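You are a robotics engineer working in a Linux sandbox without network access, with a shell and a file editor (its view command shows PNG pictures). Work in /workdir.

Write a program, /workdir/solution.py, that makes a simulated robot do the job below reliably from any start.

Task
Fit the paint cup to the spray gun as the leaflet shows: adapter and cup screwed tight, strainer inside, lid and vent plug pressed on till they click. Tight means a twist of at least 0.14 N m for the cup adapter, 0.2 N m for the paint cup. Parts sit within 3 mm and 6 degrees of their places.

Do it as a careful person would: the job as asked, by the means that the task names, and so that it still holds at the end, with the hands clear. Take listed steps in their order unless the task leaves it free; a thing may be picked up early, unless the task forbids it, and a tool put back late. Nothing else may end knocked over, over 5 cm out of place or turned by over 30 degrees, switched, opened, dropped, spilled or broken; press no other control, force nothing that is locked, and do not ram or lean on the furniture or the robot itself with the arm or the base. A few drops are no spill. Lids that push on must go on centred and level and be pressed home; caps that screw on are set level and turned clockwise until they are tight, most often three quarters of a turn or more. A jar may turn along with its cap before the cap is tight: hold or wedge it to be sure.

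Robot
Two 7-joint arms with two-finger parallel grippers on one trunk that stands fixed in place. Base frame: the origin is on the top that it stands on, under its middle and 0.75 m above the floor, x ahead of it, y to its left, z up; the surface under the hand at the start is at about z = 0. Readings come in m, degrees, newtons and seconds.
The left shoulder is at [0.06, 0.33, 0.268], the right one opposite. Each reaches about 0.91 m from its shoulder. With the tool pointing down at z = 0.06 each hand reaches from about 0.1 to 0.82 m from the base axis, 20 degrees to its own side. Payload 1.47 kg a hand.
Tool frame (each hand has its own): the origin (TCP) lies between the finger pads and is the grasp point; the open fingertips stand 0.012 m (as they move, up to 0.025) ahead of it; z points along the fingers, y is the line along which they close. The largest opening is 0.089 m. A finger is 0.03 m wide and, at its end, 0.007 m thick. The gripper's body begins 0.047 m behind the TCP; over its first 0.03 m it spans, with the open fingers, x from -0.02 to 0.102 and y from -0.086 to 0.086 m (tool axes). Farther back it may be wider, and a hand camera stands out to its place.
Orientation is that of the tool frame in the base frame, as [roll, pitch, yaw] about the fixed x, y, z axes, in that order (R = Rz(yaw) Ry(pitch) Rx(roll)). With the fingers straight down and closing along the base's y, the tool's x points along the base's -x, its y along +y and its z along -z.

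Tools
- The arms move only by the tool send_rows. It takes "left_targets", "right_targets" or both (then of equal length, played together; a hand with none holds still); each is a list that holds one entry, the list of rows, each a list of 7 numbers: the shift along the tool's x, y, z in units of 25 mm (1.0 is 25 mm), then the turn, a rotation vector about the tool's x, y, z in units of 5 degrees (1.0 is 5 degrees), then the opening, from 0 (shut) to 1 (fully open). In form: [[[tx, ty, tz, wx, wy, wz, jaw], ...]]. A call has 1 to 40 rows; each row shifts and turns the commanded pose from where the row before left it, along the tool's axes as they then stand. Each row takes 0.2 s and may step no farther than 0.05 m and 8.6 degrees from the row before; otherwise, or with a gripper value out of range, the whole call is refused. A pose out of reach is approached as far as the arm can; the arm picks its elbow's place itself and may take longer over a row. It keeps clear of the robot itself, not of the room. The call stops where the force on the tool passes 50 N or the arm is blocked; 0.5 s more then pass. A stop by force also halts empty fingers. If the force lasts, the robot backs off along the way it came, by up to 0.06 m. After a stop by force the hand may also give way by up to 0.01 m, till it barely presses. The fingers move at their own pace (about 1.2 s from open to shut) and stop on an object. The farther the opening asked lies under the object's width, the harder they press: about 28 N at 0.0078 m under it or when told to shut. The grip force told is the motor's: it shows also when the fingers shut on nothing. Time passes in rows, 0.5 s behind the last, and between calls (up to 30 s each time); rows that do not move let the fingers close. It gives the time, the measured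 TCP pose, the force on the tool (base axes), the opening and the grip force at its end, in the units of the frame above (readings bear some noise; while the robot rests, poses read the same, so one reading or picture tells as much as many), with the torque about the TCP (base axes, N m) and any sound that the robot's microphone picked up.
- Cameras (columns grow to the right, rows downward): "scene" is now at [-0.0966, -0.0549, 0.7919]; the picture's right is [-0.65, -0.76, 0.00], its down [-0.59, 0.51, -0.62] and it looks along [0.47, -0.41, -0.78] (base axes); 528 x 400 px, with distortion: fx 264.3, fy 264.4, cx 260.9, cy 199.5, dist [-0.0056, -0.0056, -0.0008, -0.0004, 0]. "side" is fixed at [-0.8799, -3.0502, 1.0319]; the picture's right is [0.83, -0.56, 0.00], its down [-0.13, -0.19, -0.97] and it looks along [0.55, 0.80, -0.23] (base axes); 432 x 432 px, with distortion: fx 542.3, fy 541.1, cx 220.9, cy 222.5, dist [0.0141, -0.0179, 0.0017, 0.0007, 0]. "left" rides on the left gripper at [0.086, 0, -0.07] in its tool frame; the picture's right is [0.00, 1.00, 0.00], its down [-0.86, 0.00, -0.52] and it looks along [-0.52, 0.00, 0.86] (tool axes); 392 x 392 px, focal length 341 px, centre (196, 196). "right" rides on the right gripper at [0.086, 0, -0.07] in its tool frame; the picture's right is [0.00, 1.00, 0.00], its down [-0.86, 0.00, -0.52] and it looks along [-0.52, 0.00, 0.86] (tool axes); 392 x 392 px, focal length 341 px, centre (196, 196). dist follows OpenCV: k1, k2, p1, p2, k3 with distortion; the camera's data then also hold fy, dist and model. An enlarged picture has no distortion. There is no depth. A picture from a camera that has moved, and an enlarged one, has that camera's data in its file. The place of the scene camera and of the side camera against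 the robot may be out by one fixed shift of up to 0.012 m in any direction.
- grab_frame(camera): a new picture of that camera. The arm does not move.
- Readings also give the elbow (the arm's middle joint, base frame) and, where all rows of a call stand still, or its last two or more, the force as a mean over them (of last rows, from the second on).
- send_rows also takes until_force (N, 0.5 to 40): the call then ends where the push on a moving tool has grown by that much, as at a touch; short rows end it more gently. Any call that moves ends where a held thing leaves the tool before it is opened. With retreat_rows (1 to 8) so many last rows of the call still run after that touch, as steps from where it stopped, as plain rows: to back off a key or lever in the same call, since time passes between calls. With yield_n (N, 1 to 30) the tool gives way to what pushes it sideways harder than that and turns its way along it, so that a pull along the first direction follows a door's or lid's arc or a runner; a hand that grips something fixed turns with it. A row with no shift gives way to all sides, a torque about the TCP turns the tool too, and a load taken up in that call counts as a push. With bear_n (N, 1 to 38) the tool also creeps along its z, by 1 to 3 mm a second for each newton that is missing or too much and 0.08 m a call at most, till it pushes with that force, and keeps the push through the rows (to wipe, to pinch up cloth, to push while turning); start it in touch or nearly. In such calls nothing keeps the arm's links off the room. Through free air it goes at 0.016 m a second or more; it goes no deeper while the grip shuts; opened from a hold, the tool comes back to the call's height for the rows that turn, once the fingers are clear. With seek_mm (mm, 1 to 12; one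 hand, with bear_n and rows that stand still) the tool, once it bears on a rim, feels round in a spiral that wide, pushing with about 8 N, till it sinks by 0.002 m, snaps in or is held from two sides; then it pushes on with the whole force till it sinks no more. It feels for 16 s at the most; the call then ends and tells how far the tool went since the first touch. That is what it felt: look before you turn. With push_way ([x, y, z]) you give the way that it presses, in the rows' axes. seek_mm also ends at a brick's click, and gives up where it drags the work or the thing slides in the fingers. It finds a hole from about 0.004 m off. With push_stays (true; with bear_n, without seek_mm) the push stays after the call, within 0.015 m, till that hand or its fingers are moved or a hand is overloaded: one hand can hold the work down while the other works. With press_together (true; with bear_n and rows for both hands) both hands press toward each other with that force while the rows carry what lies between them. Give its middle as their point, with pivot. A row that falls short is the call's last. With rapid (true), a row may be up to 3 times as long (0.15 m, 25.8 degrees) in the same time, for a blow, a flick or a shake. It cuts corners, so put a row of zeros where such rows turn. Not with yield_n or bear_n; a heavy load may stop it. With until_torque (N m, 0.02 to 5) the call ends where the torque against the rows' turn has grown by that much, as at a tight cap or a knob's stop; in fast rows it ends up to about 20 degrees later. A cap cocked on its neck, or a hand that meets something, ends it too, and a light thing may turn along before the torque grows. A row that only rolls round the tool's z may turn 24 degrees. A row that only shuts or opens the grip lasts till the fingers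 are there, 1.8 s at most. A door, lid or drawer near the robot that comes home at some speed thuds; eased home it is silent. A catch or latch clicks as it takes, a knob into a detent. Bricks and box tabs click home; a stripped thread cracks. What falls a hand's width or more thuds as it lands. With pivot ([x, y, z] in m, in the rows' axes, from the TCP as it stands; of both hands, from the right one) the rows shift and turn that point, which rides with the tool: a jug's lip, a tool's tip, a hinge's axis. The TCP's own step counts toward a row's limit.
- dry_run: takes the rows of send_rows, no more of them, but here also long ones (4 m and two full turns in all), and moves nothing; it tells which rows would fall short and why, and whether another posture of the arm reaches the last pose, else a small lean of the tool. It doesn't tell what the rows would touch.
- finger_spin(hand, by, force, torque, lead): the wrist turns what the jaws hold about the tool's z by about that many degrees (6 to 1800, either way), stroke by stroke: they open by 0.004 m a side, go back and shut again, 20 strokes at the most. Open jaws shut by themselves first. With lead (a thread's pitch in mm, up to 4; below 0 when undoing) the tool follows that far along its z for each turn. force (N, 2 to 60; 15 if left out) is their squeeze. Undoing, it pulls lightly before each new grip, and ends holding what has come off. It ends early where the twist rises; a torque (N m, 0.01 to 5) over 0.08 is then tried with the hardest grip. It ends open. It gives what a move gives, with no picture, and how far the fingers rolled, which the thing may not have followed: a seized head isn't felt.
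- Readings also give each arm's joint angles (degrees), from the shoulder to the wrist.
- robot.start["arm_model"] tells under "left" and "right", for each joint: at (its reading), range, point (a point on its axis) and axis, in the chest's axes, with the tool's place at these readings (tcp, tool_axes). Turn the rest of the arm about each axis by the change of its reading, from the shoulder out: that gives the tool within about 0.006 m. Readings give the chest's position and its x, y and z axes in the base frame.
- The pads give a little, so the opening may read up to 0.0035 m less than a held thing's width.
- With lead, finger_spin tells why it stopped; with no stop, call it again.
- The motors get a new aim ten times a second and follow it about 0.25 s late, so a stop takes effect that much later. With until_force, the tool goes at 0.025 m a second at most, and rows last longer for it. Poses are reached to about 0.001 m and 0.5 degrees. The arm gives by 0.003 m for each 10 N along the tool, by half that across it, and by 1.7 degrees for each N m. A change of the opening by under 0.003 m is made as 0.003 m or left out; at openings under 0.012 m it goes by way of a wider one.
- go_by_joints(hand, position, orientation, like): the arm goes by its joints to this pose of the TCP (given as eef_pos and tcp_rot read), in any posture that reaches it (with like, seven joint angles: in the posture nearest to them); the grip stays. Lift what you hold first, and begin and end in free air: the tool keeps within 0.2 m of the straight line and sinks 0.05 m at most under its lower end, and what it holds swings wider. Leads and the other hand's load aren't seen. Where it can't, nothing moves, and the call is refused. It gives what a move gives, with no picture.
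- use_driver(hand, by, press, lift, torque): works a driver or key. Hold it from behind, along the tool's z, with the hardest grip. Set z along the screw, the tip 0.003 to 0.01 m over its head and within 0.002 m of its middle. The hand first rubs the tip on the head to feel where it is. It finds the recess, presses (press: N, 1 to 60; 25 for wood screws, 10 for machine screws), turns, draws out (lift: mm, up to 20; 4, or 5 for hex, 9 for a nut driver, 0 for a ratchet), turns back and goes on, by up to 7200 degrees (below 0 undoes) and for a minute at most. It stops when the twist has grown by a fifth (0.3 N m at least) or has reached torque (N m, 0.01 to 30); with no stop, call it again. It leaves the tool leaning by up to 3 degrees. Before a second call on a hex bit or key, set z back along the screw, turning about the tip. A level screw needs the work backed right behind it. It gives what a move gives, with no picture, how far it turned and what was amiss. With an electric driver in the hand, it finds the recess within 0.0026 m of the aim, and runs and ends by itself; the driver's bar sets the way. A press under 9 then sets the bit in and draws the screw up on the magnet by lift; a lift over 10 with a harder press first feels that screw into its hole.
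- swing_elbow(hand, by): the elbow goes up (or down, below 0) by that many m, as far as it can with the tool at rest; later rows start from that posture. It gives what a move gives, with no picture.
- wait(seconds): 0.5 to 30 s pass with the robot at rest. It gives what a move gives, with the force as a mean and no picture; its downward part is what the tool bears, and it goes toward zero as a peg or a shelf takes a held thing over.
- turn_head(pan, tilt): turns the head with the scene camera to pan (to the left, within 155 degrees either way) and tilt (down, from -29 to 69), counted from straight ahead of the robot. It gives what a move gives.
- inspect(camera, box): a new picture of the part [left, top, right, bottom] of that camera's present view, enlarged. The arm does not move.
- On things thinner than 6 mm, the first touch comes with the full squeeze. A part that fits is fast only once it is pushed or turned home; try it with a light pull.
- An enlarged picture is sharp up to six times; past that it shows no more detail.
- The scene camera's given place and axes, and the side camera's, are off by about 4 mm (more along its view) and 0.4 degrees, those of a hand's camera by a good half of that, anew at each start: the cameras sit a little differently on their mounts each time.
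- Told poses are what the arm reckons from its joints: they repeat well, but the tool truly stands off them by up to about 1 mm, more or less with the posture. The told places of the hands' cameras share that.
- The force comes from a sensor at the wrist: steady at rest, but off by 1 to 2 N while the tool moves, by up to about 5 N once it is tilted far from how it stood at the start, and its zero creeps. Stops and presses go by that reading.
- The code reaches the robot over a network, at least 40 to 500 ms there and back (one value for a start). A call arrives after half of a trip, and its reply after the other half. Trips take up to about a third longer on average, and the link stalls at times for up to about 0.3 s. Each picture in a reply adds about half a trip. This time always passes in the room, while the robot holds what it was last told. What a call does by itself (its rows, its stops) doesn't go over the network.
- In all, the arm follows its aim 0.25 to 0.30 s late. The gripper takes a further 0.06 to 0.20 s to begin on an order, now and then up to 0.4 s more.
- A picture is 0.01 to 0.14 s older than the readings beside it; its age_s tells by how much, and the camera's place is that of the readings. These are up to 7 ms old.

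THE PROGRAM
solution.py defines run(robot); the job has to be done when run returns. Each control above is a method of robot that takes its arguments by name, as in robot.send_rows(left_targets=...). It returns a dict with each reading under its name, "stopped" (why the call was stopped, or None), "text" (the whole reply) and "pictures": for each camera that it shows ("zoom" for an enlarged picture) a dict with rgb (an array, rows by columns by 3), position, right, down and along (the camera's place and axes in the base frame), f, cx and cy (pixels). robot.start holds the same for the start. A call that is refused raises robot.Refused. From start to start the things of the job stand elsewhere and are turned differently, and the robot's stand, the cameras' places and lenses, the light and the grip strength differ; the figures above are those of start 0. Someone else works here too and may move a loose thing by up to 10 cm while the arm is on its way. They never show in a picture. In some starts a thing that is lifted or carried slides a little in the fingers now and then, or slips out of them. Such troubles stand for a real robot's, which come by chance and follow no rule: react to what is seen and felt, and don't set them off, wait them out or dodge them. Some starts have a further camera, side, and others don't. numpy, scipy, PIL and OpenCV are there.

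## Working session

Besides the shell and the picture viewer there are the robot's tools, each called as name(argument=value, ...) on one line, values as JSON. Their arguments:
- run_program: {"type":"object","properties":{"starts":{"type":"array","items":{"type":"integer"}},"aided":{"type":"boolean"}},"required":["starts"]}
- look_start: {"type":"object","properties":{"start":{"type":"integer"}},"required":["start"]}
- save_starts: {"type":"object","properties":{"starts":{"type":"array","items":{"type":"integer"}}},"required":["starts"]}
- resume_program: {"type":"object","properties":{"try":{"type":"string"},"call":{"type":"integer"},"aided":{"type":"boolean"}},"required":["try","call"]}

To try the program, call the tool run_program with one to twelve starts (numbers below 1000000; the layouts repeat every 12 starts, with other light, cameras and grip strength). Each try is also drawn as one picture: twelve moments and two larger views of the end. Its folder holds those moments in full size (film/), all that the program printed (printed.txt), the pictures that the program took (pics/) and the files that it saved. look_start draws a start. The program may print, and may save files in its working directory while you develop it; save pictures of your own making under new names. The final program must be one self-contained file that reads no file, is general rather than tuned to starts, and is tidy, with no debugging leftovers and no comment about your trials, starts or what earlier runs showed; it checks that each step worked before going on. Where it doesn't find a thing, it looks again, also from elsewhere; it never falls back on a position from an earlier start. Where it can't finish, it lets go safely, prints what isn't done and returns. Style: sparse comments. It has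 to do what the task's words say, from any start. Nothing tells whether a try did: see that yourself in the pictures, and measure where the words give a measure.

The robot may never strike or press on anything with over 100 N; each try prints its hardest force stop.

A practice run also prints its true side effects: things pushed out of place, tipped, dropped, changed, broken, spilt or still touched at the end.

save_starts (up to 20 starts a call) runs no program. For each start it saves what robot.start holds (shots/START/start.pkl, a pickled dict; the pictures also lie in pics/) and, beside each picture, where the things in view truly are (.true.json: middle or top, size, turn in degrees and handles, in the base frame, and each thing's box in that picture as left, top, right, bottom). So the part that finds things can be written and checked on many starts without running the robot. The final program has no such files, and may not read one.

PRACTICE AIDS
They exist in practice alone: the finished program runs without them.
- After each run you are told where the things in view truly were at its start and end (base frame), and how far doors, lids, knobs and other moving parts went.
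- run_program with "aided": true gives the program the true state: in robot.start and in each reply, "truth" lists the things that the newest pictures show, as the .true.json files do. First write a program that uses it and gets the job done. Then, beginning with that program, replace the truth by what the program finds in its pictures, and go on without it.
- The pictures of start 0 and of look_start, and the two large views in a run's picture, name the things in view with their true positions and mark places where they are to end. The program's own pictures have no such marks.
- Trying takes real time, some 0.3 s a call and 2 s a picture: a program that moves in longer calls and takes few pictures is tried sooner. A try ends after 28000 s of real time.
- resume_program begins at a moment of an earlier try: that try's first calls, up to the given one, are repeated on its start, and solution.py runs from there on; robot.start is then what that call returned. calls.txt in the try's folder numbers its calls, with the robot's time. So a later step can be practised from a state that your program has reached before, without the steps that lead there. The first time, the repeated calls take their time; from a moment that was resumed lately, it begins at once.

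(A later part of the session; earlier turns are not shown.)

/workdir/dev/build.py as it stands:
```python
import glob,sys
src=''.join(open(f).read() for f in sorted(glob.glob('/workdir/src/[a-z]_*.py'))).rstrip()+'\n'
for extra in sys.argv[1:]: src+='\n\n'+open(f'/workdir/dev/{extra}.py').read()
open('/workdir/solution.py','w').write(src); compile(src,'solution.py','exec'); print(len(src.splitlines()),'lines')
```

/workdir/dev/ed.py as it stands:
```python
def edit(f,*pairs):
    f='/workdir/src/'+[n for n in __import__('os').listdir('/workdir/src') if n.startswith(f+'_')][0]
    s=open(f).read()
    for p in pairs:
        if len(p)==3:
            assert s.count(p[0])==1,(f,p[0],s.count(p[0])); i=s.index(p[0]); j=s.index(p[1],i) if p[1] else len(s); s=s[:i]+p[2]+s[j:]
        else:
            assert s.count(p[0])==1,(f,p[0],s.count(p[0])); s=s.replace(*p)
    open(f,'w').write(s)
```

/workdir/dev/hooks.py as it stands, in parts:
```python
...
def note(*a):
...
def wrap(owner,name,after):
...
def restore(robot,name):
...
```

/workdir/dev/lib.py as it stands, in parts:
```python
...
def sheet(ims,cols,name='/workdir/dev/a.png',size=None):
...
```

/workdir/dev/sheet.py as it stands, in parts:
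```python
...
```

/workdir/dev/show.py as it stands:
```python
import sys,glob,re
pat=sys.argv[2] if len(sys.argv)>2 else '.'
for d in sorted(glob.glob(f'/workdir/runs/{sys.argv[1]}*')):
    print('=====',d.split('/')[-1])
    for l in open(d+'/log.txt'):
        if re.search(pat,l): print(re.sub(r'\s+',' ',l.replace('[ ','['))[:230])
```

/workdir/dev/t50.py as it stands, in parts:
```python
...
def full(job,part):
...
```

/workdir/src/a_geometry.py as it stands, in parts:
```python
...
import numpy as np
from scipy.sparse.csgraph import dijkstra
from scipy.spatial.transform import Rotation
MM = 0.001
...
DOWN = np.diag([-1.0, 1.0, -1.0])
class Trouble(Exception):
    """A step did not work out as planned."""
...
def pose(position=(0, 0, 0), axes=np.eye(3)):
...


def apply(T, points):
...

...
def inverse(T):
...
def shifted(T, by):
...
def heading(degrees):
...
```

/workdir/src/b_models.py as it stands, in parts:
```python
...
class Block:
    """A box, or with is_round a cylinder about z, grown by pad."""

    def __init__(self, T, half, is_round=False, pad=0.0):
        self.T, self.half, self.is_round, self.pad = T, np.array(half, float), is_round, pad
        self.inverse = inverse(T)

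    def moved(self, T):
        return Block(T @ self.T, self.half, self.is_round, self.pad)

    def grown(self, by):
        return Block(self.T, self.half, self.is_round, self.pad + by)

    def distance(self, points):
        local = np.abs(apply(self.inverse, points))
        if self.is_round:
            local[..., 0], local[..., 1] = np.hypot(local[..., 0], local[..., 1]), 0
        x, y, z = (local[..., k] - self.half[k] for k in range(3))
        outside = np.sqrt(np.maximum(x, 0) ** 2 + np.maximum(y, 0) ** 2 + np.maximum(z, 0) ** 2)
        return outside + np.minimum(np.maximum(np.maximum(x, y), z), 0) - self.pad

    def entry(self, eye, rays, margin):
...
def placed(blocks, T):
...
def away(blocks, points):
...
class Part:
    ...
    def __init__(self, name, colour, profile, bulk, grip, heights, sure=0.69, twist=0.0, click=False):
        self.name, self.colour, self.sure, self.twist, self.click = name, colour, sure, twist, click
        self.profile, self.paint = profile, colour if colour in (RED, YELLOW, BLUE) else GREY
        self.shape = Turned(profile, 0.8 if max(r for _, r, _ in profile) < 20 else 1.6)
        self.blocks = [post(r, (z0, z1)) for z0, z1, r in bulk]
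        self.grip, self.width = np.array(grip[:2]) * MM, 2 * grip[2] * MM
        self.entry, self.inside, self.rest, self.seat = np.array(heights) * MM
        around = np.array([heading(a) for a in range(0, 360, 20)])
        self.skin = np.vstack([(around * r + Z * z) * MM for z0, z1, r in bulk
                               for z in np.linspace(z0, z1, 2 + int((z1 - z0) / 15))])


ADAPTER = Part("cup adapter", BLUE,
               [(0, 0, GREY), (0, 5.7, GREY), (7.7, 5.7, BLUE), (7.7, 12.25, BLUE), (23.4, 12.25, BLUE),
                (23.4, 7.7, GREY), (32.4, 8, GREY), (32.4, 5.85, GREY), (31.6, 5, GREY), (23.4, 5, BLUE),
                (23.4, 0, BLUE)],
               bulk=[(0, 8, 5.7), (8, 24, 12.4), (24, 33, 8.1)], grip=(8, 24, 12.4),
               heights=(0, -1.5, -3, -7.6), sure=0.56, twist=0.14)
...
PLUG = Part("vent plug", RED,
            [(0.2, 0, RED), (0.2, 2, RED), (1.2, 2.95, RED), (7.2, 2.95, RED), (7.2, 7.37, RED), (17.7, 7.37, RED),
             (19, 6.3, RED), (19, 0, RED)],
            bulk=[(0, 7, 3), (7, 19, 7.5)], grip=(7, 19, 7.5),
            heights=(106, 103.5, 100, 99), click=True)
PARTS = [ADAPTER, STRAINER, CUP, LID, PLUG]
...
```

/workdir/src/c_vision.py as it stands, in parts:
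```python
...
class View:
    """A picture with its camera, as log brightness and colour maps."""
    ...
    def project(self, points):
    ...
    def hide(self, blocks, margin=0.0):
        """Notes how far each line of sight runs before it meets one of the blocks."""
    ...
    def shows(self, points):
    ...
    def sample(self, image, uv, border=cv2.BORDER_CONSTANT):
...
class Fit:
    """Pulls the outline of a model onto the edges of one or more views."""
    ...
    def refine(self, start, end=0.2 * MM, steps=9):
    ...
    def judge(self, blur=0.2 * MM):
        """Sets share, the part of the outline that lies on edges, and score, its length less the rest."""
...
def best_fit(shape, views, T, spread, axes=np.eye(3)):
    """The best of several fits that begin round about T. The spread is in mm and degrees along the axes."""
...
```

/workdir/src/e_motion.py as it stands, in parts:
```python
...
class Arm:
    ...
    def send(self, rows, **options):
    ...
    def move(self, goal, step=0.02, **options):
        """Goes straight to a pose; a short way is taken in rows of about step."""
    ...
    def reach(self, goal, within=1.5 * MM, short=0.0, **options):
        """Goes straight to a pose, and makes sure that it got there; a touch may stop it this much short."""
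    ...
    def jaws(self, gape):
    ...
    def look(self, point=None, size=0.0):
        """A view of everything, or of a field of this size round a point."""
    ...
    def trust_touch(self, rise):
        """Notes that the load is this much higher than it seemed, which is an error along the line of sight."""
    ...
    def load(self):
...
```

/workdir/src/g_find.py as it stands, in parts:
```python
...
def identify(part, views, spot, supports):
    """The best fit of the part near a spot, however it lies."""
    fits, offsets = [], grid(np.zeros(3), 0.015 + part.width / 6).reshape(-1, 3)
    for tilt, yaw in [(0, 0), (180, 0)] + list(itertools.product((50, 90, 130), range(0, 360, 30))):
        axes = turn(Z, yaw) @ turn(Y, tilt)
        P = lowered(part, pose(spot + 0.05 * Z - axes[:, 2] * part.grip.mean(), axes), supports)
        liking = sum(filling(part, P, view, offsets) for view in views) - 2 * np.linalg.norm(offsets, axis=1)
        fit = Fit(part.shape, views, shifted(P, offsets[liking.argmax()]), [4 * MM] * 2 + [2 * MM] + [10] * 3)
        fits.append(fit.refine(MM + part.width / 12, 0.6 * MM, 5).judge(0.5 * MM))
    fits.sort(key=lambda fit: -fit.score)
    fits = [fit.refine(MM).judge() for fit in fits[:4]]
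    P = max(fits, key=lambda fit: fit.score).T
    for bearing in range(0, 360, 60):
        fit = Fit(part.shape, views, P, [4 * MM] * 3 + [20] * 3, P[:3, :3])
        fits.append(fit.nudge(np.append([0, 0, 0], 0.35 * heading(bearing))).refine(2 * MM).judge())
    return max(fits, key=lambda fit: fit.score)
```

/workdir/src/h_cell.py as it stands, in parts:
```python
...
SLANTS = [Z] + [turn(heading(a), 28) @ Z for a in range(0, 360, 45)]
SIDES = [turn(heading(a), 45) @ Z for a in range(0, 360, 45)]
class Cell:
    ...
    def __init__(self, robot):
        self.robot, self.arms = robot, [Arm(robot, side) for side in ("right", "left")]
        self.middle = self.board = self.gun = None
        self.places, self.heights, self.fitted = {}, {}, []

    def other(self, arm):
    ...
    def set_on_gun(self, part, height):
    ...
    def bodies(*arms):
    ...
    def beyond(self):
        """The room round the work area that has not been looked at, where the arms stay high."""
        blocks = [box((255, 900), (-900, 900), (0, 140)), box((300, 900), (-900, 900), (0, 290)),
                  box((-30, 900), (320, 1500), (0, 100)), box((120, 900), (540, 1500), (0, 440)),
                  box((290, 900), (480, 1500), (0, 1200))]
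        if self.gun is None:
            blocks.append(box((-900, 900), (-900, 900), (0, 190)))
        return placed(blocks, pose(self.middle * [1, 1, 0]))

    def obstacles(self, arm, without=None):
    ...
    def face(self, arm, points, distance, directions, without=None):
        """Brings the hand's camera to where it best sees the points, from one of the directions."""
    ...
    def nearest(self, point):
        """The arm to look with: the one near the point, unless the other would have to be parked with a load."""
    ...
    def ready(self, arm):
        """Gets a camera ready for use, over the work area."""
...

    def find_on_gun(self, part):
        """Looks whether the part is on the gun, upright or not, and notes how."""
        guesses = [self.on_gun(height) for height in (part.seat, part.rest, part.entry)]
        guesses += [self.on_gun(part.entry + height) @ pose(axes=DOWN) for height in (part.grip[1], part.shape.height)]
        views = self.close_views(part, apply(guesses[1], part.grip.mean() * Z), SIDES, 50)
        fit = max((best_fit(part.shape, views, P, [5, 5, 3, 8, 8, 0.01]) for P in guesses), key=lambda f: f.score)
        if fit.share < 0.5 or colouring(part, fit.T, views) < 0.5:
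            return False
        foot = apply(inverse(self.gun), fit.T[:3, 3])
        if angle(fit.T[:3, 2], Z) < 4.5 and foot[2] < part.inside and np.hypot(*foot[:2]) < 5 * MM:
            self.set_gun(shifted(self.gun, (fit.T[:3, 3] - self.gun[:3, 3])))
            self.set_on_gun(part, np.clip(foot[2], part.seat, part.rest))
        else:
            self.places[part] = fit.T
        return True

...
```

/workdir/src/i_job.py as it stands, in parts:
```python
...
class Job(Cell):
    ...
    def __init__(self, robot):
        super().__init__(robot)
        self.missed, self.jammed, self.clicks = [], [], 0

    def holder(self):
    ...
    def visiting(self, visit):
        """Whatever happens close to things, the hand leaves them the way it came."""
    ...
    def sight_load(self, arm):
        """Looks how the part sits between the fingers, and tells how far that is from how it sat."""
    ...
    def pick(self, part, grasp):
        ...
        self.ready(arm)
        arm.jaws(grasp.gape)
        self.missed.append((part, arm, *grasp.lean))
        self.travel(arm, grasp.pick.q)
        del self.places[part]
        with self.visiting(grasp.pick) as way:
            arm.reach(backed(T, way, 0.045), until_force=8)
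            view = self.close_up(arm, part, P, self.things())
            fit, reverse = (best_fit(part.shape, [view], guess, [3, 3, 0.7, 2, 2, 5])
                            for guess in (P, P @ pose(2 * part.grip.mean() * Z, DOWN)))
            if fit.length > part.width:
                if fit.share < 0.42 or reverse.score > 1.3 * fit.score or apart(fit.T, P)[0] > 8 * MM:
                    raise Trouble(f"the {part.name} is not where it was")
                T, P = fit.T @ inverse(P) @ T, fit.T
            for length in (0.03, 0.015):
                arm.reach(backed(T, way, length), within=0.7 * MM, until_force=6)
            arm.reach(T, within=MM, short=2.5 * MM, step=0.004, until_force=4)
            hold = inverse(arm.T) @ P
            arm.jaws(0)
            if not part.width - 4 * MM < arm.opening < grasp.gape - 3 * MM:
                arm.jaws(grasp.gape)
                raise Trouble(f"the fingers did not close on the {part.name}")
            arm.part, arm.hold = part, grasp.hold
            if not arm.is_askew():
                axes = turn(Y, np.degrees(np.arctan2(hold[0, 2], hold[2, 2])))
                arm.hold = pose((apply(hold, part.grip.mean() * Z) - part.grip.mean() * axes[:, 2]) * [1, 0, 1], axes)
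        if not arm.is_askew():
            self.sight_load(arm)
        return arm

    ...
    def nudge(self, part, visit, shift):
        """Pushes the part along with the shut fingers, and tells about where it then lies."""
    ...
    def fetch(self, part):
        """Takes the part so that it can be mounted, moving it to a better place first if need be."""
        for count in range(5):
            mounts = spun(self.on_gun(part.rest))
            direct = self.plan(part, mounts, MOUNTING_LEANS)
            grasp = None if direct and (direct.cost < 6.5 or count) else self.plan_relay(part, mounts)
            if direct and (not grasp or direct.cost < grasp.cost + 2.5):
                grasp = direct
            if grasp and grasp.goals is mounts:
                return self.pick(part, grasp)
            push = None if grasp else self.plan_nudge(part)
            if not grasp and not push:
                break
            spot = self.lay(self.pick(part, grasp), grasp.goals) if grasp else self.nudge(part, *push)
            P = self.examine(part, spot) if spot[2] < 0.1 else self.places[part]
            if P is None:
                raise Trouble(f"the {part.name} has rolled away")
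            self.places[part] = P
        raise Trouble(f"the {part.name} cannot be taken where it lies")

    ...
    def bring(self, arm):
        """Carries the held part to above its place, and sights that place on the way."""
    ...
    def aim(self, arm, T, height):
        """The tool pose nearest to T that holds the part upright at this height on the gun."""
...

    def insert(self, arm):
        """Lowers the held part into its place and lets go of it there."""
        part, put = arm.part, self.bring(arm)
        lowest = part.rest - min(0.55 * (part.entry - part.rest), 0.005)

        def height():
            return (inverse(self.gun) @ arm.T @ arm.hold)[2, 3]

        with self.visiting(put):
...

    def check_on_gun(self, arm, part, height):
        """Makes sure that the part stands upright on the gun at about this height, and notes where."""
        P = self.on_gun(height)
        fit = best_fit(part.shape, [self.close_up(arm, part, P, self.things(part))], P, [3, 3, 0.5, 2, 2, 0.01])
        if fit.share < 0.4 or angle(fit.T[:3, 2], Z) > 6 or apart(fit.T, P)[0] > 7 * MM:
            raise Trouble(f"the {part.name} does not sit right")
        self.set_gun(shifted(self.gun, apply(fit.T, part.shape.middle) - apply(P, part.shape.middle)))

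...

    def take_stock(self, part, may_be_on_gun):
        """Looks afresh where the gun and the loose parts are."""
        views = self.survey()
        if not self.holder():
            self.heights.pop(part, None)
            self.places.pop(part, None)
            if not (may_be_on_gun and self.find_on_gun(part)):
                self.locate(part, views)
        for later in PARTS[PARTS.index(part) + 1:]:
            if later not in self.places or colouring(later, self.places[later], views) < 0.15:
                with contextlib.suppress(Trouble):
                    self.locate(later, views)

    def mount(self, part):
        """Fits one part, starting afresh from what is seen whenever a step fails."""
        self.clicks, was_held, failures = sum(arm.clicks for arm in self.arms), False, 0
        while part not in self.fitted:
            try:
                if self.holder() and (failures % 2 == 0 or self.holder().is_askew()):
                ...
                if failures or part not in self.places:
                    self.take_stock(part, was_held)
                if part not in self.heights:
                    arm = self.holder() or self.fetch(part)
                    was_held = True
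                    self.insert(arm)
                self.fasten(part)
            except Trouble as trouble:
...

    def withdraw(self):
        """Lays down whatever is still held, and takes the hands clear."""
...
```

View /workdir/dev/a.png

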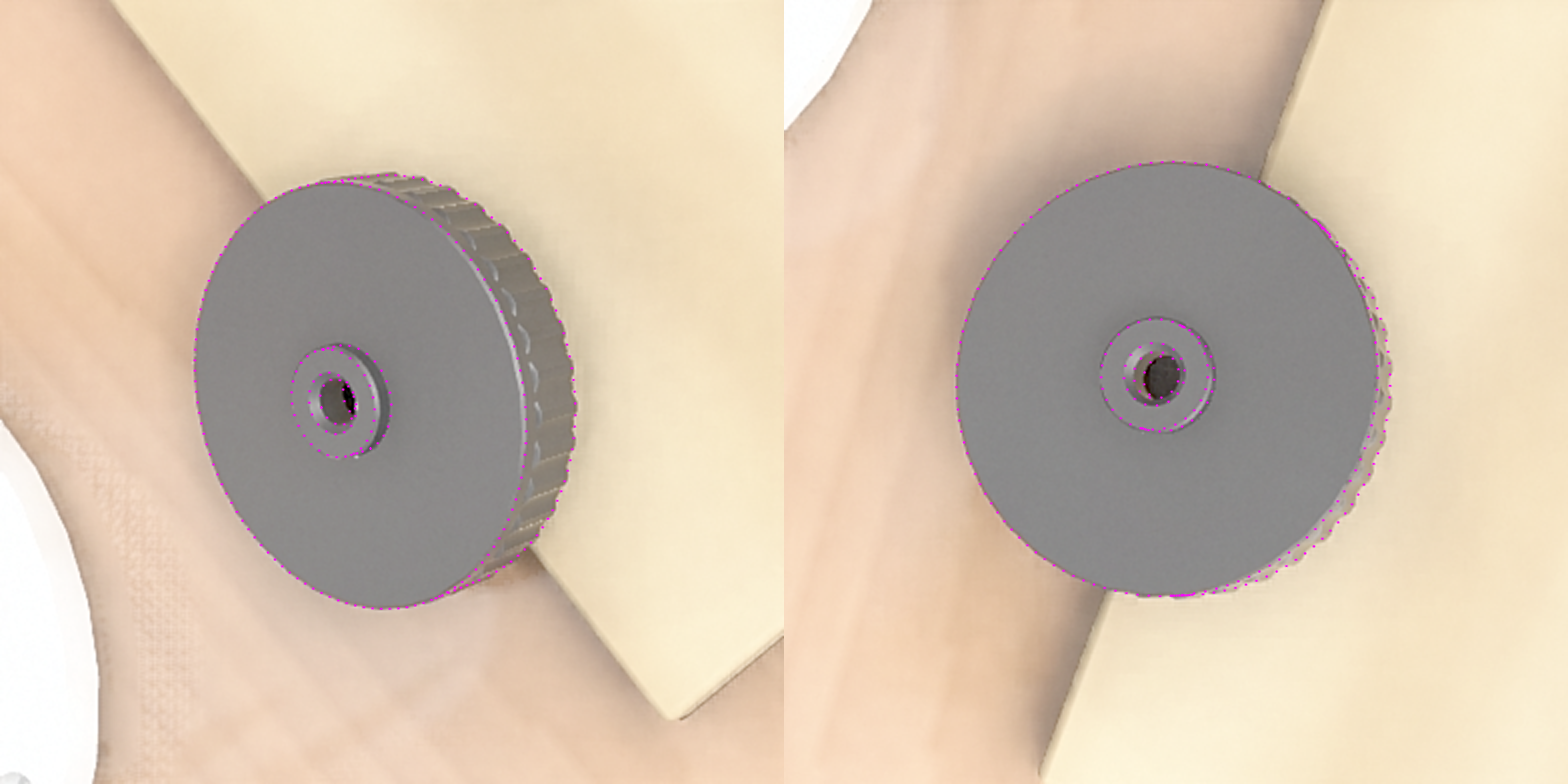

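```bash
cd /workdir && cat > dev/t52.py <<'E'
import glob,re,sys,numpy as np
for f in sorted(glob.glob(f'/workdir/runs/{sys.argv[1]}/full.txt')):
    calls=open(f).read().split('--- ')[1:]
    log=open(f.replace('full','log')).read()
    for i,c in enumerate(calls):
        if 'left the tool' not in c: continue
        side='left' if re.search("left_targets|'hand': 'left'",c[:200]) else 'right'
        def pos(c):
            m=re.search(side+r'_eef_pos: (\[.*?\])',c); return m and (np.array(eval(m[1]))*1000).round()
        def tm(c):
            m=re.search(r'time: ([\d.]+)',c); return m and float(m[1])
        n=int(c.split()[0]); picks=[int(m[1]) for m in re.finditer(r'\[(\d+) .*(done pick|grasp \d)',log) if int(m[1])<=n]
        prev=[x for x in calls[:i] if pos(x) is not None]
        shut=[x for x in prev if re.search(side+r"_targets': \(1, array\(\[0., 0., 0., 0., 0., 0.\]\), 0.0\)",x[:200])][-1]
        after=re.search(r'colour 0.[5-9].*centre \[(.*?)\] tilt (\S+)',log[log.index(f'[{n} '):]) if f'[{n} ' in log else None
        print(f.split('/')[3],n,c.split()[1],side,'grip at',pos(shut),'+%.1fs'%(tm(c)-tm(shut)),'calls',n-int(shut.split()[0]),'from',pos(prev[-1]),'to',pos(c),'| found',after and after.groups())
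E
python dev/t52.py '0[23]*'; python dev/show.py 033_start28 'grasp [0-9]|slipped|done' | tail -5 | cut -c1-200;  grep -h -m2 -A0 'left the tool' runs/033_start28/full.txt | cut -c1-400
```

```text
020_start0 435 go_by_joints right grip at [ 176. -246.   47.] +19.6s calls 16 from [375. -66. 232.] to [403. -89. 239.] | found None
020_start4 417 go_by_joints left grip at [ 197. -310.   38.] +44.1s calls 11 from [227. -40. 245.] to [ 256. -103.  383.] | found None
022_start12 268 go_by_joints right grip at [ 208. -422.   35.] +7.2s calls 6 from [ 266. -469.  180.] to [ 266. -469.  180.] | found None
022_start13 356 go_by_joints right grip at [ 215. -296.   41.] +8.7s calls 5 from [149. -57. 144.] to [118.  74. 263.] | found None
022_start13 358 go_by_joints right grip at [ 215. -296.   41.] +11.7s calls 7 from [118.  74. 263.] to [118.  74. 263.] | found None
026_start23 723 send_rows right grip at [ 218. -303.   36.] +13.4s calls 8 from [ 251. -488.   53.] to [ 251. -488.   44.] | found (' 239.38 -503.33    8.61', '90.4')
026_start23 762 send_rows right grip at [ 249. -491.   28.] +2.5s calls 2 from [ 249. -492.   48.] to [ 249. -492.   51.] | found (' 256.65 -502.73    7.43', '90.5')
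033_start25 542 send_rows right grip at [ 213. -286.   38.] +9.8s calls 6 from [186. -69.  90.] to [186. -70.  58.] | found ('219.16  50.05   7.79', '90.5')
033_start28 425 go_by_joints left grip at [ 170. -102.   29.] +11.1s calls 8 from [ 362. -129.  220.] to [ 406. -140.  278.] | found ('390.35 252.32   8.39', '90.3')
033_start29 161 go_by_joints right grip at [ 182. -332.   57.] +8.1s calls 5 from [ 201. -355.  108.] to [ 208. -332.  172.] | found (' 198.35 -341.96   25.12', '0.4')
033_start30 260 go_by_joints right grip at [ 182. -408.   35.] +6.0s calls 5 from [ 196. -416.   93.] to [ 260. -452.  139.] | found None
033_start34 313 go_by_joints right grip at [ 82. 124.  28.] +10.3s calls 6 from [301. 138. 195.] to [340.   1. 151.] | found ('340.61  18.64   4.68', '82.3')
033_start34 315 go_by_joints right grip at [ 82. 124.  28.] +13.6s calls 8 from [340.   1. 151.] to [340.   1. 151.] | found ('340.61  18.64   4.68', '82.3')
[405 987s] grasp 3.21 left (np.int64(90), np.int64(180)) hold [-24.2 0. 20.48] gape 29 pick 0.16 [171.57 -101.37 27.78] z[0. 0. -1.] [23. 13. 53. 132. -16. 41. -89.] 0.6s 
[421 1006s] == done pick vent plug 
[426 1017s] follow TROUBLE the vent plug slipped out of the hand 
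[426 1017s] bring TROUBLE the vent plug slipped out of the hand 
[426 1017s] insert TROUBLE the vent plug slipped out of the hand 
stopped (left hand): the held thing left the tool; the commanded pose is now the measured one
```

```bash
cd /workdir && python dev/show.py 033_start28 'id_plug|saved' | cut -c1-110 | tail -9; ls runs/033_start28/pics | grep -v json | awk -F_ '$1>425 && $1<520' | tr '\n' ' '
```

```text
[679 1376s] saved s679.pkl 
[722 1463s] fit 80 id_plug share 0.13 [0.12 0.15] [467.31 -426.08 3.18] z[0.93 -0.21 0.29] moved [0.62 -2.4 1.
[729 1472s] fit 81 id_plug share 0.13 [0.16 0.1 ] [495.23 -471.15 -2.2 ] z[0.39 0.81 0.44] moved [5.73 -1.14 0
[765 1511s] fit 82 id_plug share 0.87 [0.88 0.85] [400.17 253.65 7.94] z[-0.99 -0.12 -0.02] moved [-0.07 0.01 
[765 1511s] saved s765.pkl 
[805 1587s] fit 88 id_plug share 0.14 [0.15 0.12] [473.23 -440.89 4.26] z[0.82 0.34 0.46] moved [1.1 0.11 1.03
[814 1599s] fit 89 id_plug share 0.13 [0.2 0.06] [493.45 -430.52 21.23] z[-0.89 0.14 -0.44] moved [-4.22 3.39 
[849 1637s] fit 90 id_plug share 0.87 [0.85 0.89] [400.45 253.45 8.8 ] z[-0.99 -0.12 -0. ] moved [-0.1 -0. -0.
[849 1637s] saved s849.pkl 
442_zoom.png 447_zoom.png 455_zoom.png 463_zoom.png 483_right.png 486_right.png 490_right.png 495_zoom.png 499_zoom.png 507_zoom.png 514_zoom.png 519_right.png 
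```

```bash
cd /workdir && ls runs/033_start28/pics | grep png | awk -F_ '$1>490 && $1<640' | tr '\n' ' '; python dev/sheet.py 033_start28 pics/483_right.png pics/486_right.png pics/490_right.png pics/519_right.png 82 $(ls runs/033_start28/pics | grep -E '(left|right).png' | awk -F_ '$1>519 && $1<640{print "pics/"$0}' | head -2)
```

```text
495_zoom.png 499_zoom.png 507_zoom.png 514_zoom.png 519_right.png 524_right.png 528_right.png 546_zoom.png 554_zoom.png 571_right.png 574_right.png 579_right.png 584_zoom.png 588_zoom.png 595_zoom.png 600_zoom.png 605_right.png 610_right.png 614_right.png 626_zoom.png 636_zoom.png 
```

View /workdir/dev/a.png

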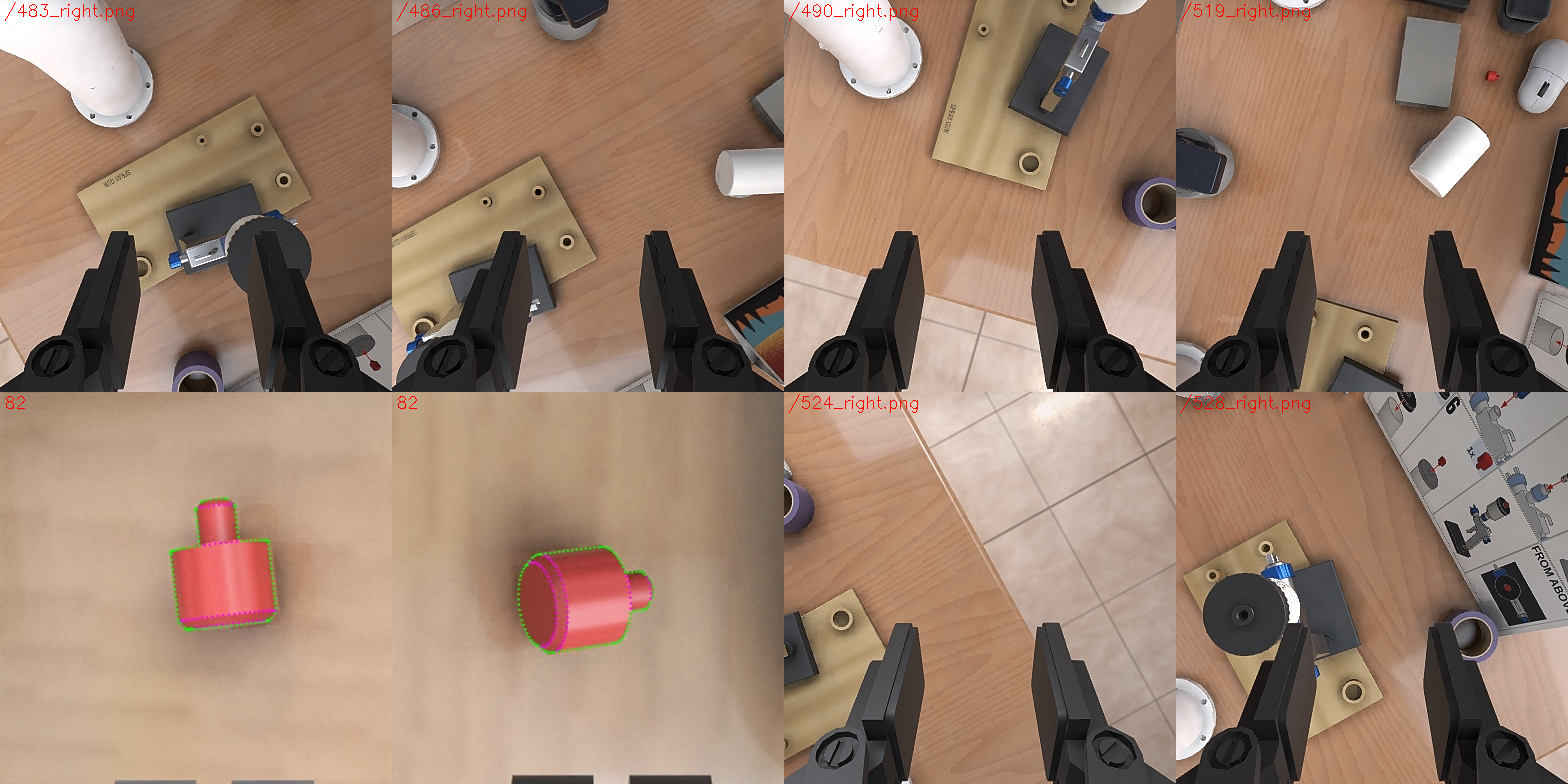

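```bash
cd /workdir && export OMP_NUM_THREADS=1 && cat > dev/t53.py <<'E'
exec(open('/workdir/dev/lib.py').read())
ims=[]
for run,pic in [('033_start28',519),('033_start28',528),('033_start27',None),('033_start25',None),('022_start13',None),('033_start34',None),('033_start32',None),('022_start23',None),('033_start29',None),('022_start16',None)]:
    st=sorted(glob.glob(f'runs/{run}/s[0-9]*.pkl'),key=lambda s:int(s.split('/s')[-1][:-4]))[-1]; d=pickle.load(open(st,'rb'))
    fs=sorted(glob.glob(f'runs/{run}/pics/*_right.json')+glob.glob(f'runs/{run}/pics/*_left.json'))
    best=None
    for f in fs:
        n=int(f.split('/')[-1].split('_')[0])
        if n==0 or pic and n!=pic: continue
        j=json.load(open(f)); P,A=np.array(j['position']),np.array(j['along']); g=P-A*P[2]/A[2]
        s=(g-d['middle'])@[.5,1,0]
        if best is None or s>best[0]: best=(s,f)
    f=best[1]; rgb=cv2.imread(f[:-4]+'png')[:,:,::-1]; side=f.split('_')[-1][:-5]
    v=View(dict(rgb=rgb,f=341,cx=196,cy=196),np.eye(4),d['arms'][side][1])
    m=np.uint8((np.abs(v.a-v.b)<.2)&(np.abs(v.a+v.b-.62)<.32)); m=cv2.morphologyEx(m,cv2.MORPH_OPEN,np.ones((5,5)))
    im=rgb[:,:,::-1].copy(); im[m==0]=im[m==0]*.6+[100,0,0]; ims.append(im)
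sheet(ims,5,size=310)
E
python dev/t53.py
```

```text
(no output)
```

View /workdir/dev/a.png

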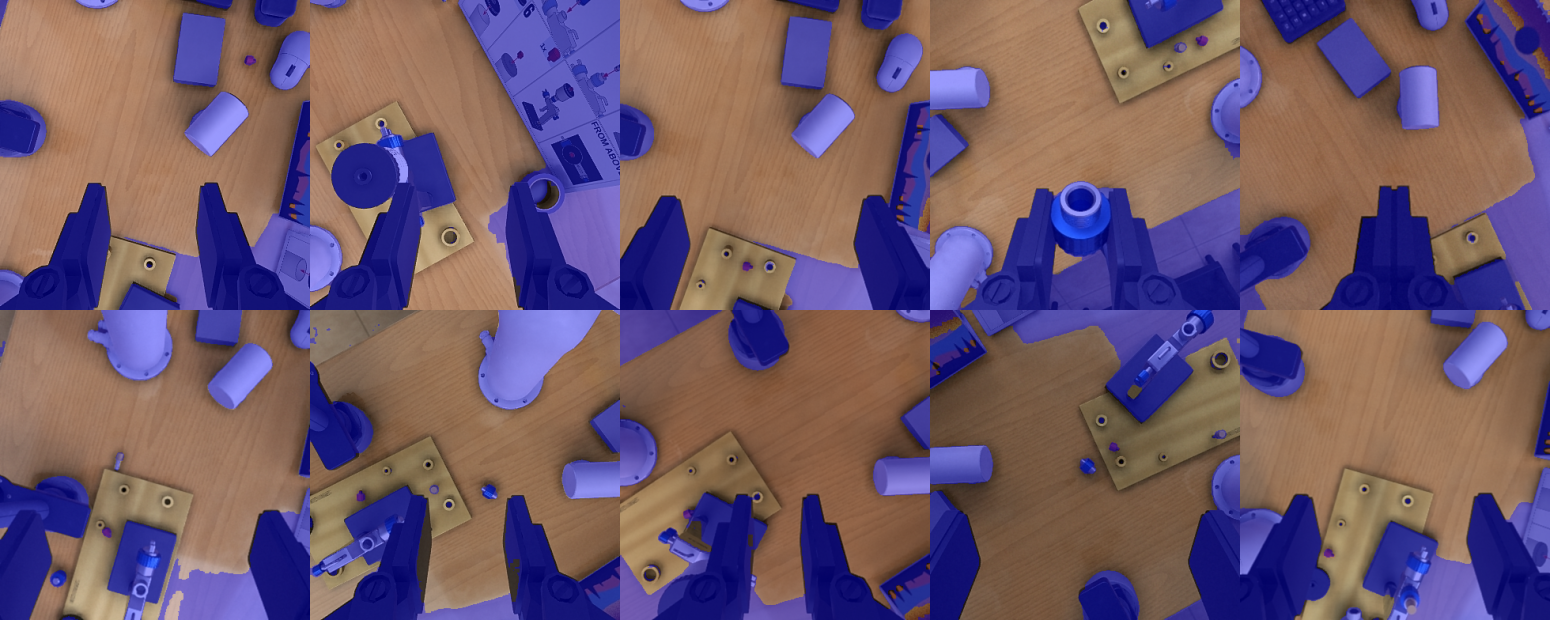

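```bash
cd /workdir && export OMP_NUM_THREADS=1 && python - <<'E'
exec(open('dev/ed.py').read())
edit('a',('from scipy.sparse.csgraph','from scipy.ndimage import distance_transform_edt\nfrom scipy.sparse.csgraph'))
edit('b',('''    """A box, or with is_round a cylinder about z, grown by pad."""

    def __init__(self, T, half, is_round=False, pad=0.0):
        self.T, self.half, self.is_round, self.pad = T, np.array(half, float), is_round, pad
        self.inverse = inverse(T)
''','''    """A box, or with is_round a cylinder about z, less a clearing in it and grown by pad."""

    def __init__(self, T, half, is_round=False, pad=0.0, clearing=None):
        self.T, self.half, self.is_round, self.pad = T, np.array(half, float), is_round, pad
        self.inverse, self.clearing = inverse(T), clearing
'''),
('return Block(self.T, self.half, self.is_round, self.pad + by)','return Block(self.T, self.half, self.is_round, self.pad + by, self.clearing)'),
('''        outside = np.sqrt(np.maximum(x, 0) ** 2 + np.maximum(y, 0) ** 2 + np.maximum(z, 0) ** 2)
        return outside + np.minimum(np.maximum(np.maximum(x, y), z), 0) - self.pad
''','''        gap = np.sqrt(np.maximum(x, 0) ** 2 + np.maximum(y, 0) ** 2 + np.maximum(z, 0) ** 2)
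        gap += np.minimum(np.maximum(np.maximum(x, y), z), 0)
        return (np.maximum(gap, self.clearing.depth(points)) if self.clearing else gap) - self.pad
'''))
edit('g',('''    for bearing in range(0, 360, 60):
        fit = Fit(part.shape, views, P, [4 * MM] * 3 + [20] * 3, P[:3, :3])
        fits.append(fit.nudge(np.append([0, 0, 0], 0.35 * heading(bearing))).refine(2 * MM).judge())
    return max(fits, key=lambda fit: fit.score)
''','''    for bearing in range(0, 360, 60):
        fit = Fit(part.shape, views, P, [4 * MM] * 3 + [20] * 3, P[:3, :3])
        fits.append(fit.nudge(np.append([0, 0, 0], 0.35 * heading(bearing))).refine(2 * MM).judge())
    P = max(fits, key=lambda fit: fit.score).T
    fits.append(Fit(part.shape, views, part.reversed(P), [4 * MM] * 3 + [20] * 3).refine(1.5 * MM).judge())
    return max(fits, key=lambda fit: fit.score)


class Clearing:
    """The room round a part that views show to be free: all that lies in front of it or of bare table."""

    CELL = 5 * MM

    def __init__(self, views, skin):
        self.corner = skin.mean(0) * [1, 1, 0] - [0.25, 0.25, 0.03]
        points = self.corner + self.CELL * np.indices((101, 101, 106)).transpose(1, 2, 3, 0)
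        free = points[..., 2] < 0
        for view in views:
            bare = np.uint8((np.abs(view.a - view.b) < 0.2) & (np.abs(view.a + view.b - 0.62) < 0.32))
            outline = cv2.convexHull(np.int32(view.project(skin)[0]))
            cv2.polylines(cv2.fillConvexPoly(bare, outline, 1), [outline], True, 1, 7)
            bare = cv2.morphologyEx(bare, cv2.MORPH_OPEN, np.ones((7, 7)))
            free |= view.shows(points) & (view.sample(bare, view.project(points)[0]) > 0.9)
        self.depths = self.CELL * (distance_transform_edt(np.pad(free[1:-1, 1:-1, 1:-1], 1)) - 1.5)
        self.depths[self.depths < -self.CELL] = -1

    def depth(self, points):
        cells = np.clip(np.rint((points - self.corner) / self.CELL).astype(int), 0, np.array(self.depths.shape) - 1)
        return self.depths[tuple(np.moveaxis(cells, -1, 0))]
'''))
edit('b',('''                               for z in np.linspace(z0, z1, 2 + int((z1 - z0) / 15))])
''','''                               for z in np.linspace(z0, z1, 2 + int((z1 - z0) / 15))])

    def reversed(self, P):
        return P @ pose(2 * self.grip.mean() * Z, DOWN)
'''))
edit('h',('self.middle = self.board = self.gun = None','self.middle = self.board = self.gun = self.clearing = None'),
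('''        return placed(blocks, pose(self.middle * [1, 1, 0]))
''','''        return [Block(shifted(block.T, self.middle * [1, 1, 0]), block.half, clearing=self.clearing) for block in blocks]
'''),
('''    def find_on_gun(self, part):''','''    def scan(self, part):
        """Looks from all sides at a part that lies outside the work area, to learn what room there is round it."""
        skin, views = apply(self.places[part], part.skin), []
        arm = self.nearest(skin[0])
        self.ready(arm)
        for directions in [[Z]] + [SIDES[k:k + 2] + SLANTS[k + 1:k + 3] for k in range(0, 8, 2)]:
            for distance in (0.45, 0.6):
                with contextlib.suppress(Trouble):
                    self.face(arm, skin[::9], distance, directions, part)
                    views.append(arm.look().hide(self.bodies(self.other(arm))))
                    break
        self.clearing = Clearing(views, skin)

    def find_on_gun(self, part):'''))
edit('i',('''            fit, reverse = (best_fit(part.shape, [view], guess, [3, 3, 0.7, 2, 2, 5])
                            for guess in (P, P @ pose(2 * part.grip.mean() * Z, DOWN)))
''','''            fit, reverse = (best_fit(part.shape, [view], Q, [3, 3, 0.7, 2, 2, 5]) for Q in (P, part.reversed(P)))
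'''),
('''        for count in range(5):
            mounts''','''        if away(self.beyond(), self.places[part][:3, 3]) < 0.09:
            self.scan(part)
        for count in range(5):
            mounts'''),
('    def insert(self, arm):','    def check_on_gun(','''    def height(self, arm):
        return (inverse(self.gun) @ arm.T @ arm.hold)[2, 3]

    def feel(self, arm, T, start):
        """Lowers the held part from this height until it touches, and tells how high it then seems to be."""
        arm.reach(self.aim(arm, T, start), within=0.5 * MM)
        if not arm.move(self.aim(arm, T, arm.part.rest - 0.008), step=0.002, until_force=3)["stopped"]:
            raise Trouble("the gun is not where it was")
        return self.height(arm)

    def try_in(self, arm, T, attempt):
        """Tries once to get the held part into its place, and tells whether it is in."""
        part, down = arm.part, (-arm.T[2, :3]).tolist()
        for _ in range(3):
            arm.reach(self.aim(arm, T, part.entry + 0.007), within=0.5 * MM)
            if self.sight_load(arm) < 0.8 * MM:
                break
        # A seat too shallow to judge by sight is measured from the rim beside it.
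        error = self.feel(arm, T, 0.005, 0.004) if part is ADAPTER else 0.0
        height = self.feel(arm, T, part.entry + 0.004 + error) - error
        if part.rest + 1.5 * MM < height < part.entry + 0.5 * MM:
            arm.send([np.zeros(6)] * 8, bear_n=8, push_way=down)
        if attempt and self.height(arm) - error > part.inside:
            arm.send([np.zeros(6)] * 3, bear_n=6, seek_mm=1 + attempt, push_way=down)
        height, lowest = self.height(arm), part.rest - min(0.55 * (part.entry - part.rest), 0.005)
        if lowest < height - error < part.inside:
            return True
        if abs(part.entry - height) < 7 * MM and not lowest < height < part.entry + MM:
            arm.trust_touch(part.entry - height)
        arm.move(shifted(arm.T, (part.entry + 0.007 - self.height(arm)) * Z), step=0.005)
        return False

    def insert(self, arm):
        """Lowers the held part into its place and lets go of it there."""
        part, put = arm.part, self.bring(arm)
        with self.visiting(put):
            arm.reach(self.aim(arm, put.T, part.entry + 0.012), within=3 * MM, until_force=8)
            if not any(self.try_in(arm, put.T, attempt) for attempt in range(4)):
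                raise Trouble(f"the {part.name} does not go in")
            arm.part = None
            self.set_on_gun(part, part.rest)
            arm.jaws(part.width + 0.01)

'''),
('''    def feel(self, arm, T, start):
        """Lowers the held part from this height until it touches, and tells how high it then seems to be."""
        arm.reach(self.aim(arm, T, start), within=0.5 * MM)
        if not arm.move(self.aim(arm, T, arm.part.rest - 0.008), step=0.002, until_force=3)["stopped"]:
''','''    def feel(self, arm, T, start, aside=0.0):
        """Lowers the held part from this height until it touches, and tells how high it then seems to be."""
        high, low = (shifted(self.aim(arm, T, height), aside * T[:3, 1]) for height in (start, arm.part.rest - 0.008))
        arm.reach(high, within=0.5 * MM)
        if not arm.move(low, step=0.002, until_force=3)["stopped"]:
'''),
('''        self.clicks, was_held, failures = sum(arm.clicks for arm in self.arms), False, 0
''','''        self.clicks, failures = sum(arm.clicks for arm in self.arms), 0
'''),
('self.take_stock(part, was_held)','self.take_stock(part)'),
('''                    arm = self.holder() or self.fetch(part)
                    was_held = True
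                    self.insert(arm)
''','''                    self.insert(self.holder() or self.fetch(part))
'''),
('def take_stock(self, part, may_be_on_gun):','def take_stock(self, part):'),
('if not (may_be_on_gun and self.find_on_gun(part)):','if not (part in self.handled and self.find_on_gun(part)):'),
('self.missed, self.jammed, self.clicks = [], [], 0','self.missed, self.jammed, self.handled, self.clicks = [], [], set(), 0'),
('''            arm.part, arm.hold = part, grasp.hold
''','''            arm.part, arm.hold = part, grasp.hold
            self.handled.add(part)
'''))
E
cat > dev/x9.py <<'E'
def run(robot):
    job=restore(robot,'/workdir/runs/033_start28/s765.pkl'); job.handled.add(PLUG)
    for part in PARTS:
        if part not in job.fitted: job.mount(part)
    job.withdraw()
E
cat >> dev/hooks.py <<'E'
def _sc(r,a,t):
    c=a[0].clearing; occ=c.depths<0; top=(occ*np.arange(occ.shape[2]))[:,:,:70].max(2); note('scanned',f'{t:.1f}s')
    cv2.imwrite('scan.png',cv2.resize(np.uint8(top*3.6)[::-1,::-1],None,fx=5,fy=5,interpolation=cv2.INTER_NEAREST)); pickle.dump((c.corner,c.depths.astype('f2')),open('scan.pkl','wb'))
wrap(Job,'scan',_sc)
E
python dev/build.py x9 hooks
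```

```text
2159 lines
```

resume_program(try="033_start28", call=765, aided=true)

```text
start 28: the program ran to its end; ended at 2123 s after 580 calls; force stops 0; side effects: none; picture: runs/034_start28/film.png
truly, at the start (base frame, m): spray gun middle [0.332, -0.289, 0.098], turned -98.0 degrees; paint strainer middle [0.224, -0.234, 0.025], turned 41.0 degrees; cup adapter middle [0.283, -0.171, 0.021], turned 147.0 degrees; paint cup middle [0.284, -0.433, 0.036], turned -92.0 degrees; cup lid middle [0.181, -0.376, 0.016], turned -34.0 degrees; vent plug middle [0.196, -0.312, 0.016], turned -48.0 degrees; webcam middle [0.351, 0.108, 0.044], turned 90.0 degrees; desk calendar middle [0.565, 0.095, 0.064], turned 94.0 degrees; spray gun leaflet middle [0.648, -0.25, 0.133], turned -90.0 degrees; spray gun board middle [0.267, -0.302, 0.015], turned -90.0 degrees; portable hard drive middle [0.29, 0.24, 0.011], turned 98.0 degrees
truly, at the end (base frame, m): spray gun middle [0.33, -0.289, 0.098], turned -100.0 degrees; cup adapter middle [0.332, -0.274, 0.185], turned 80.0 degrees; paint cup middle [0.332, -0.274, 0.234], turned 102.0 degrees; cup lid middle [0.332, -0.274, 0.275], turned -39.0 degrees; vent plug middle [0.391, 0.252, 0.008], turned 97.0 degrees; webcam middle [0.351, 0.108, 0.044], turned 90.0 degrees; portable hard drive middle [0.29, 0.24, 0.011], turned 98.0 degrees; computer monitor power button middle [0.491, 0.303, 0.084], slid to -0.0 (shut 0.0, open 0.004); computer mouse middle [0.465, 0.27, 0.019], turned 170.0 degrees; desk calendar middle [0.565, 0.095, 0.064], turned 94.0 degrees
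truly, parts that move: computer monitor power button slides from 0 (shut) to 4 (open) mm: -0 at the start, -0 to -0 on the way, -0 at the end
Looking again: the vent plug cannot be taken where it lies.
Looking again: the vent plug cannot be taken where it lies.
Looking again: the vent plug cannot be taken where it lies.
Looking again: the vent plug cannot be taken where it lies.
Looking again: the vent plug cannot be taken where it lies.
CRASH **k)
           ~^^^^^^^^
  File "solution.py", line 1821, in fetch
    raise Trouble(f"the {part.name} cannot be taken where it lies")
<run_path>.Trouble: the vent plug cannot be taken where it lies
```

```bash
cd /workdir && python dev/show.py 034 'scan|push|TROUBLE|stopped|rescue|grasp|== done|heard|Error|line' | cut -c1-180 | head -30; python dev/sheet.py 034 scan.png $(ls runs/034_start28/pics | grep -E '(left|right).png' | head -7 | sed 's/^/pics\//')
```

```text
===== 034_start28
[0 1035s] face TROUBLE no place to look from 
[13 1047s] face TROUBLE no place to look from 
[13 1047s] face TROUBLE no place to look from 
[30 1064s] scanned 2.8s 
[30 1064s] grasp None 0.1s 
[30 1064s] grasp None 0.2s 
[30 1090s] rescue None 25.4s 
[30 1094s] push None 3.9s 
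[30 1094s] fetch TROUBLE the vent plug cannot be taken where it lies 
[72 1158s] face TROUBLE no place to look from 
[95 1185s] face TROUBLE no place to look from 
[112 1203s] face TROUBLE no place to look from 
[124 1216s] face TROUBLE no place to look from 
[124 1216s] face TROUBLE no place to look from 
[139 1231s] scanned 2.6s 
[139 1231s] grasp None 0.1s 
[139 1232s] grasp None 0.2s 
[139 1256s] rescue None 24.7s 
[139 1260s] push None 4.1s 
[139 1260s] fetch TROUBLE the vent plug cannot be taken where it lies 
[179 1321s] face TROUBLE no place to look from 
[201 1346s] face TROUBLE no place to look from 
[218 1365s] face TROUBLE no place to look from 
[228 1376s] face TROUBLE no place to look from 
[228 1376s] face TROUBLE no place to look from 
[233 1385s] follow TROUBLE the left arm left its way (None) 
[245 1399s] scanned 4.5s 
[245 1399s] grasp None 0.1s 
[245 1399s] grasp None 0.2s 
```

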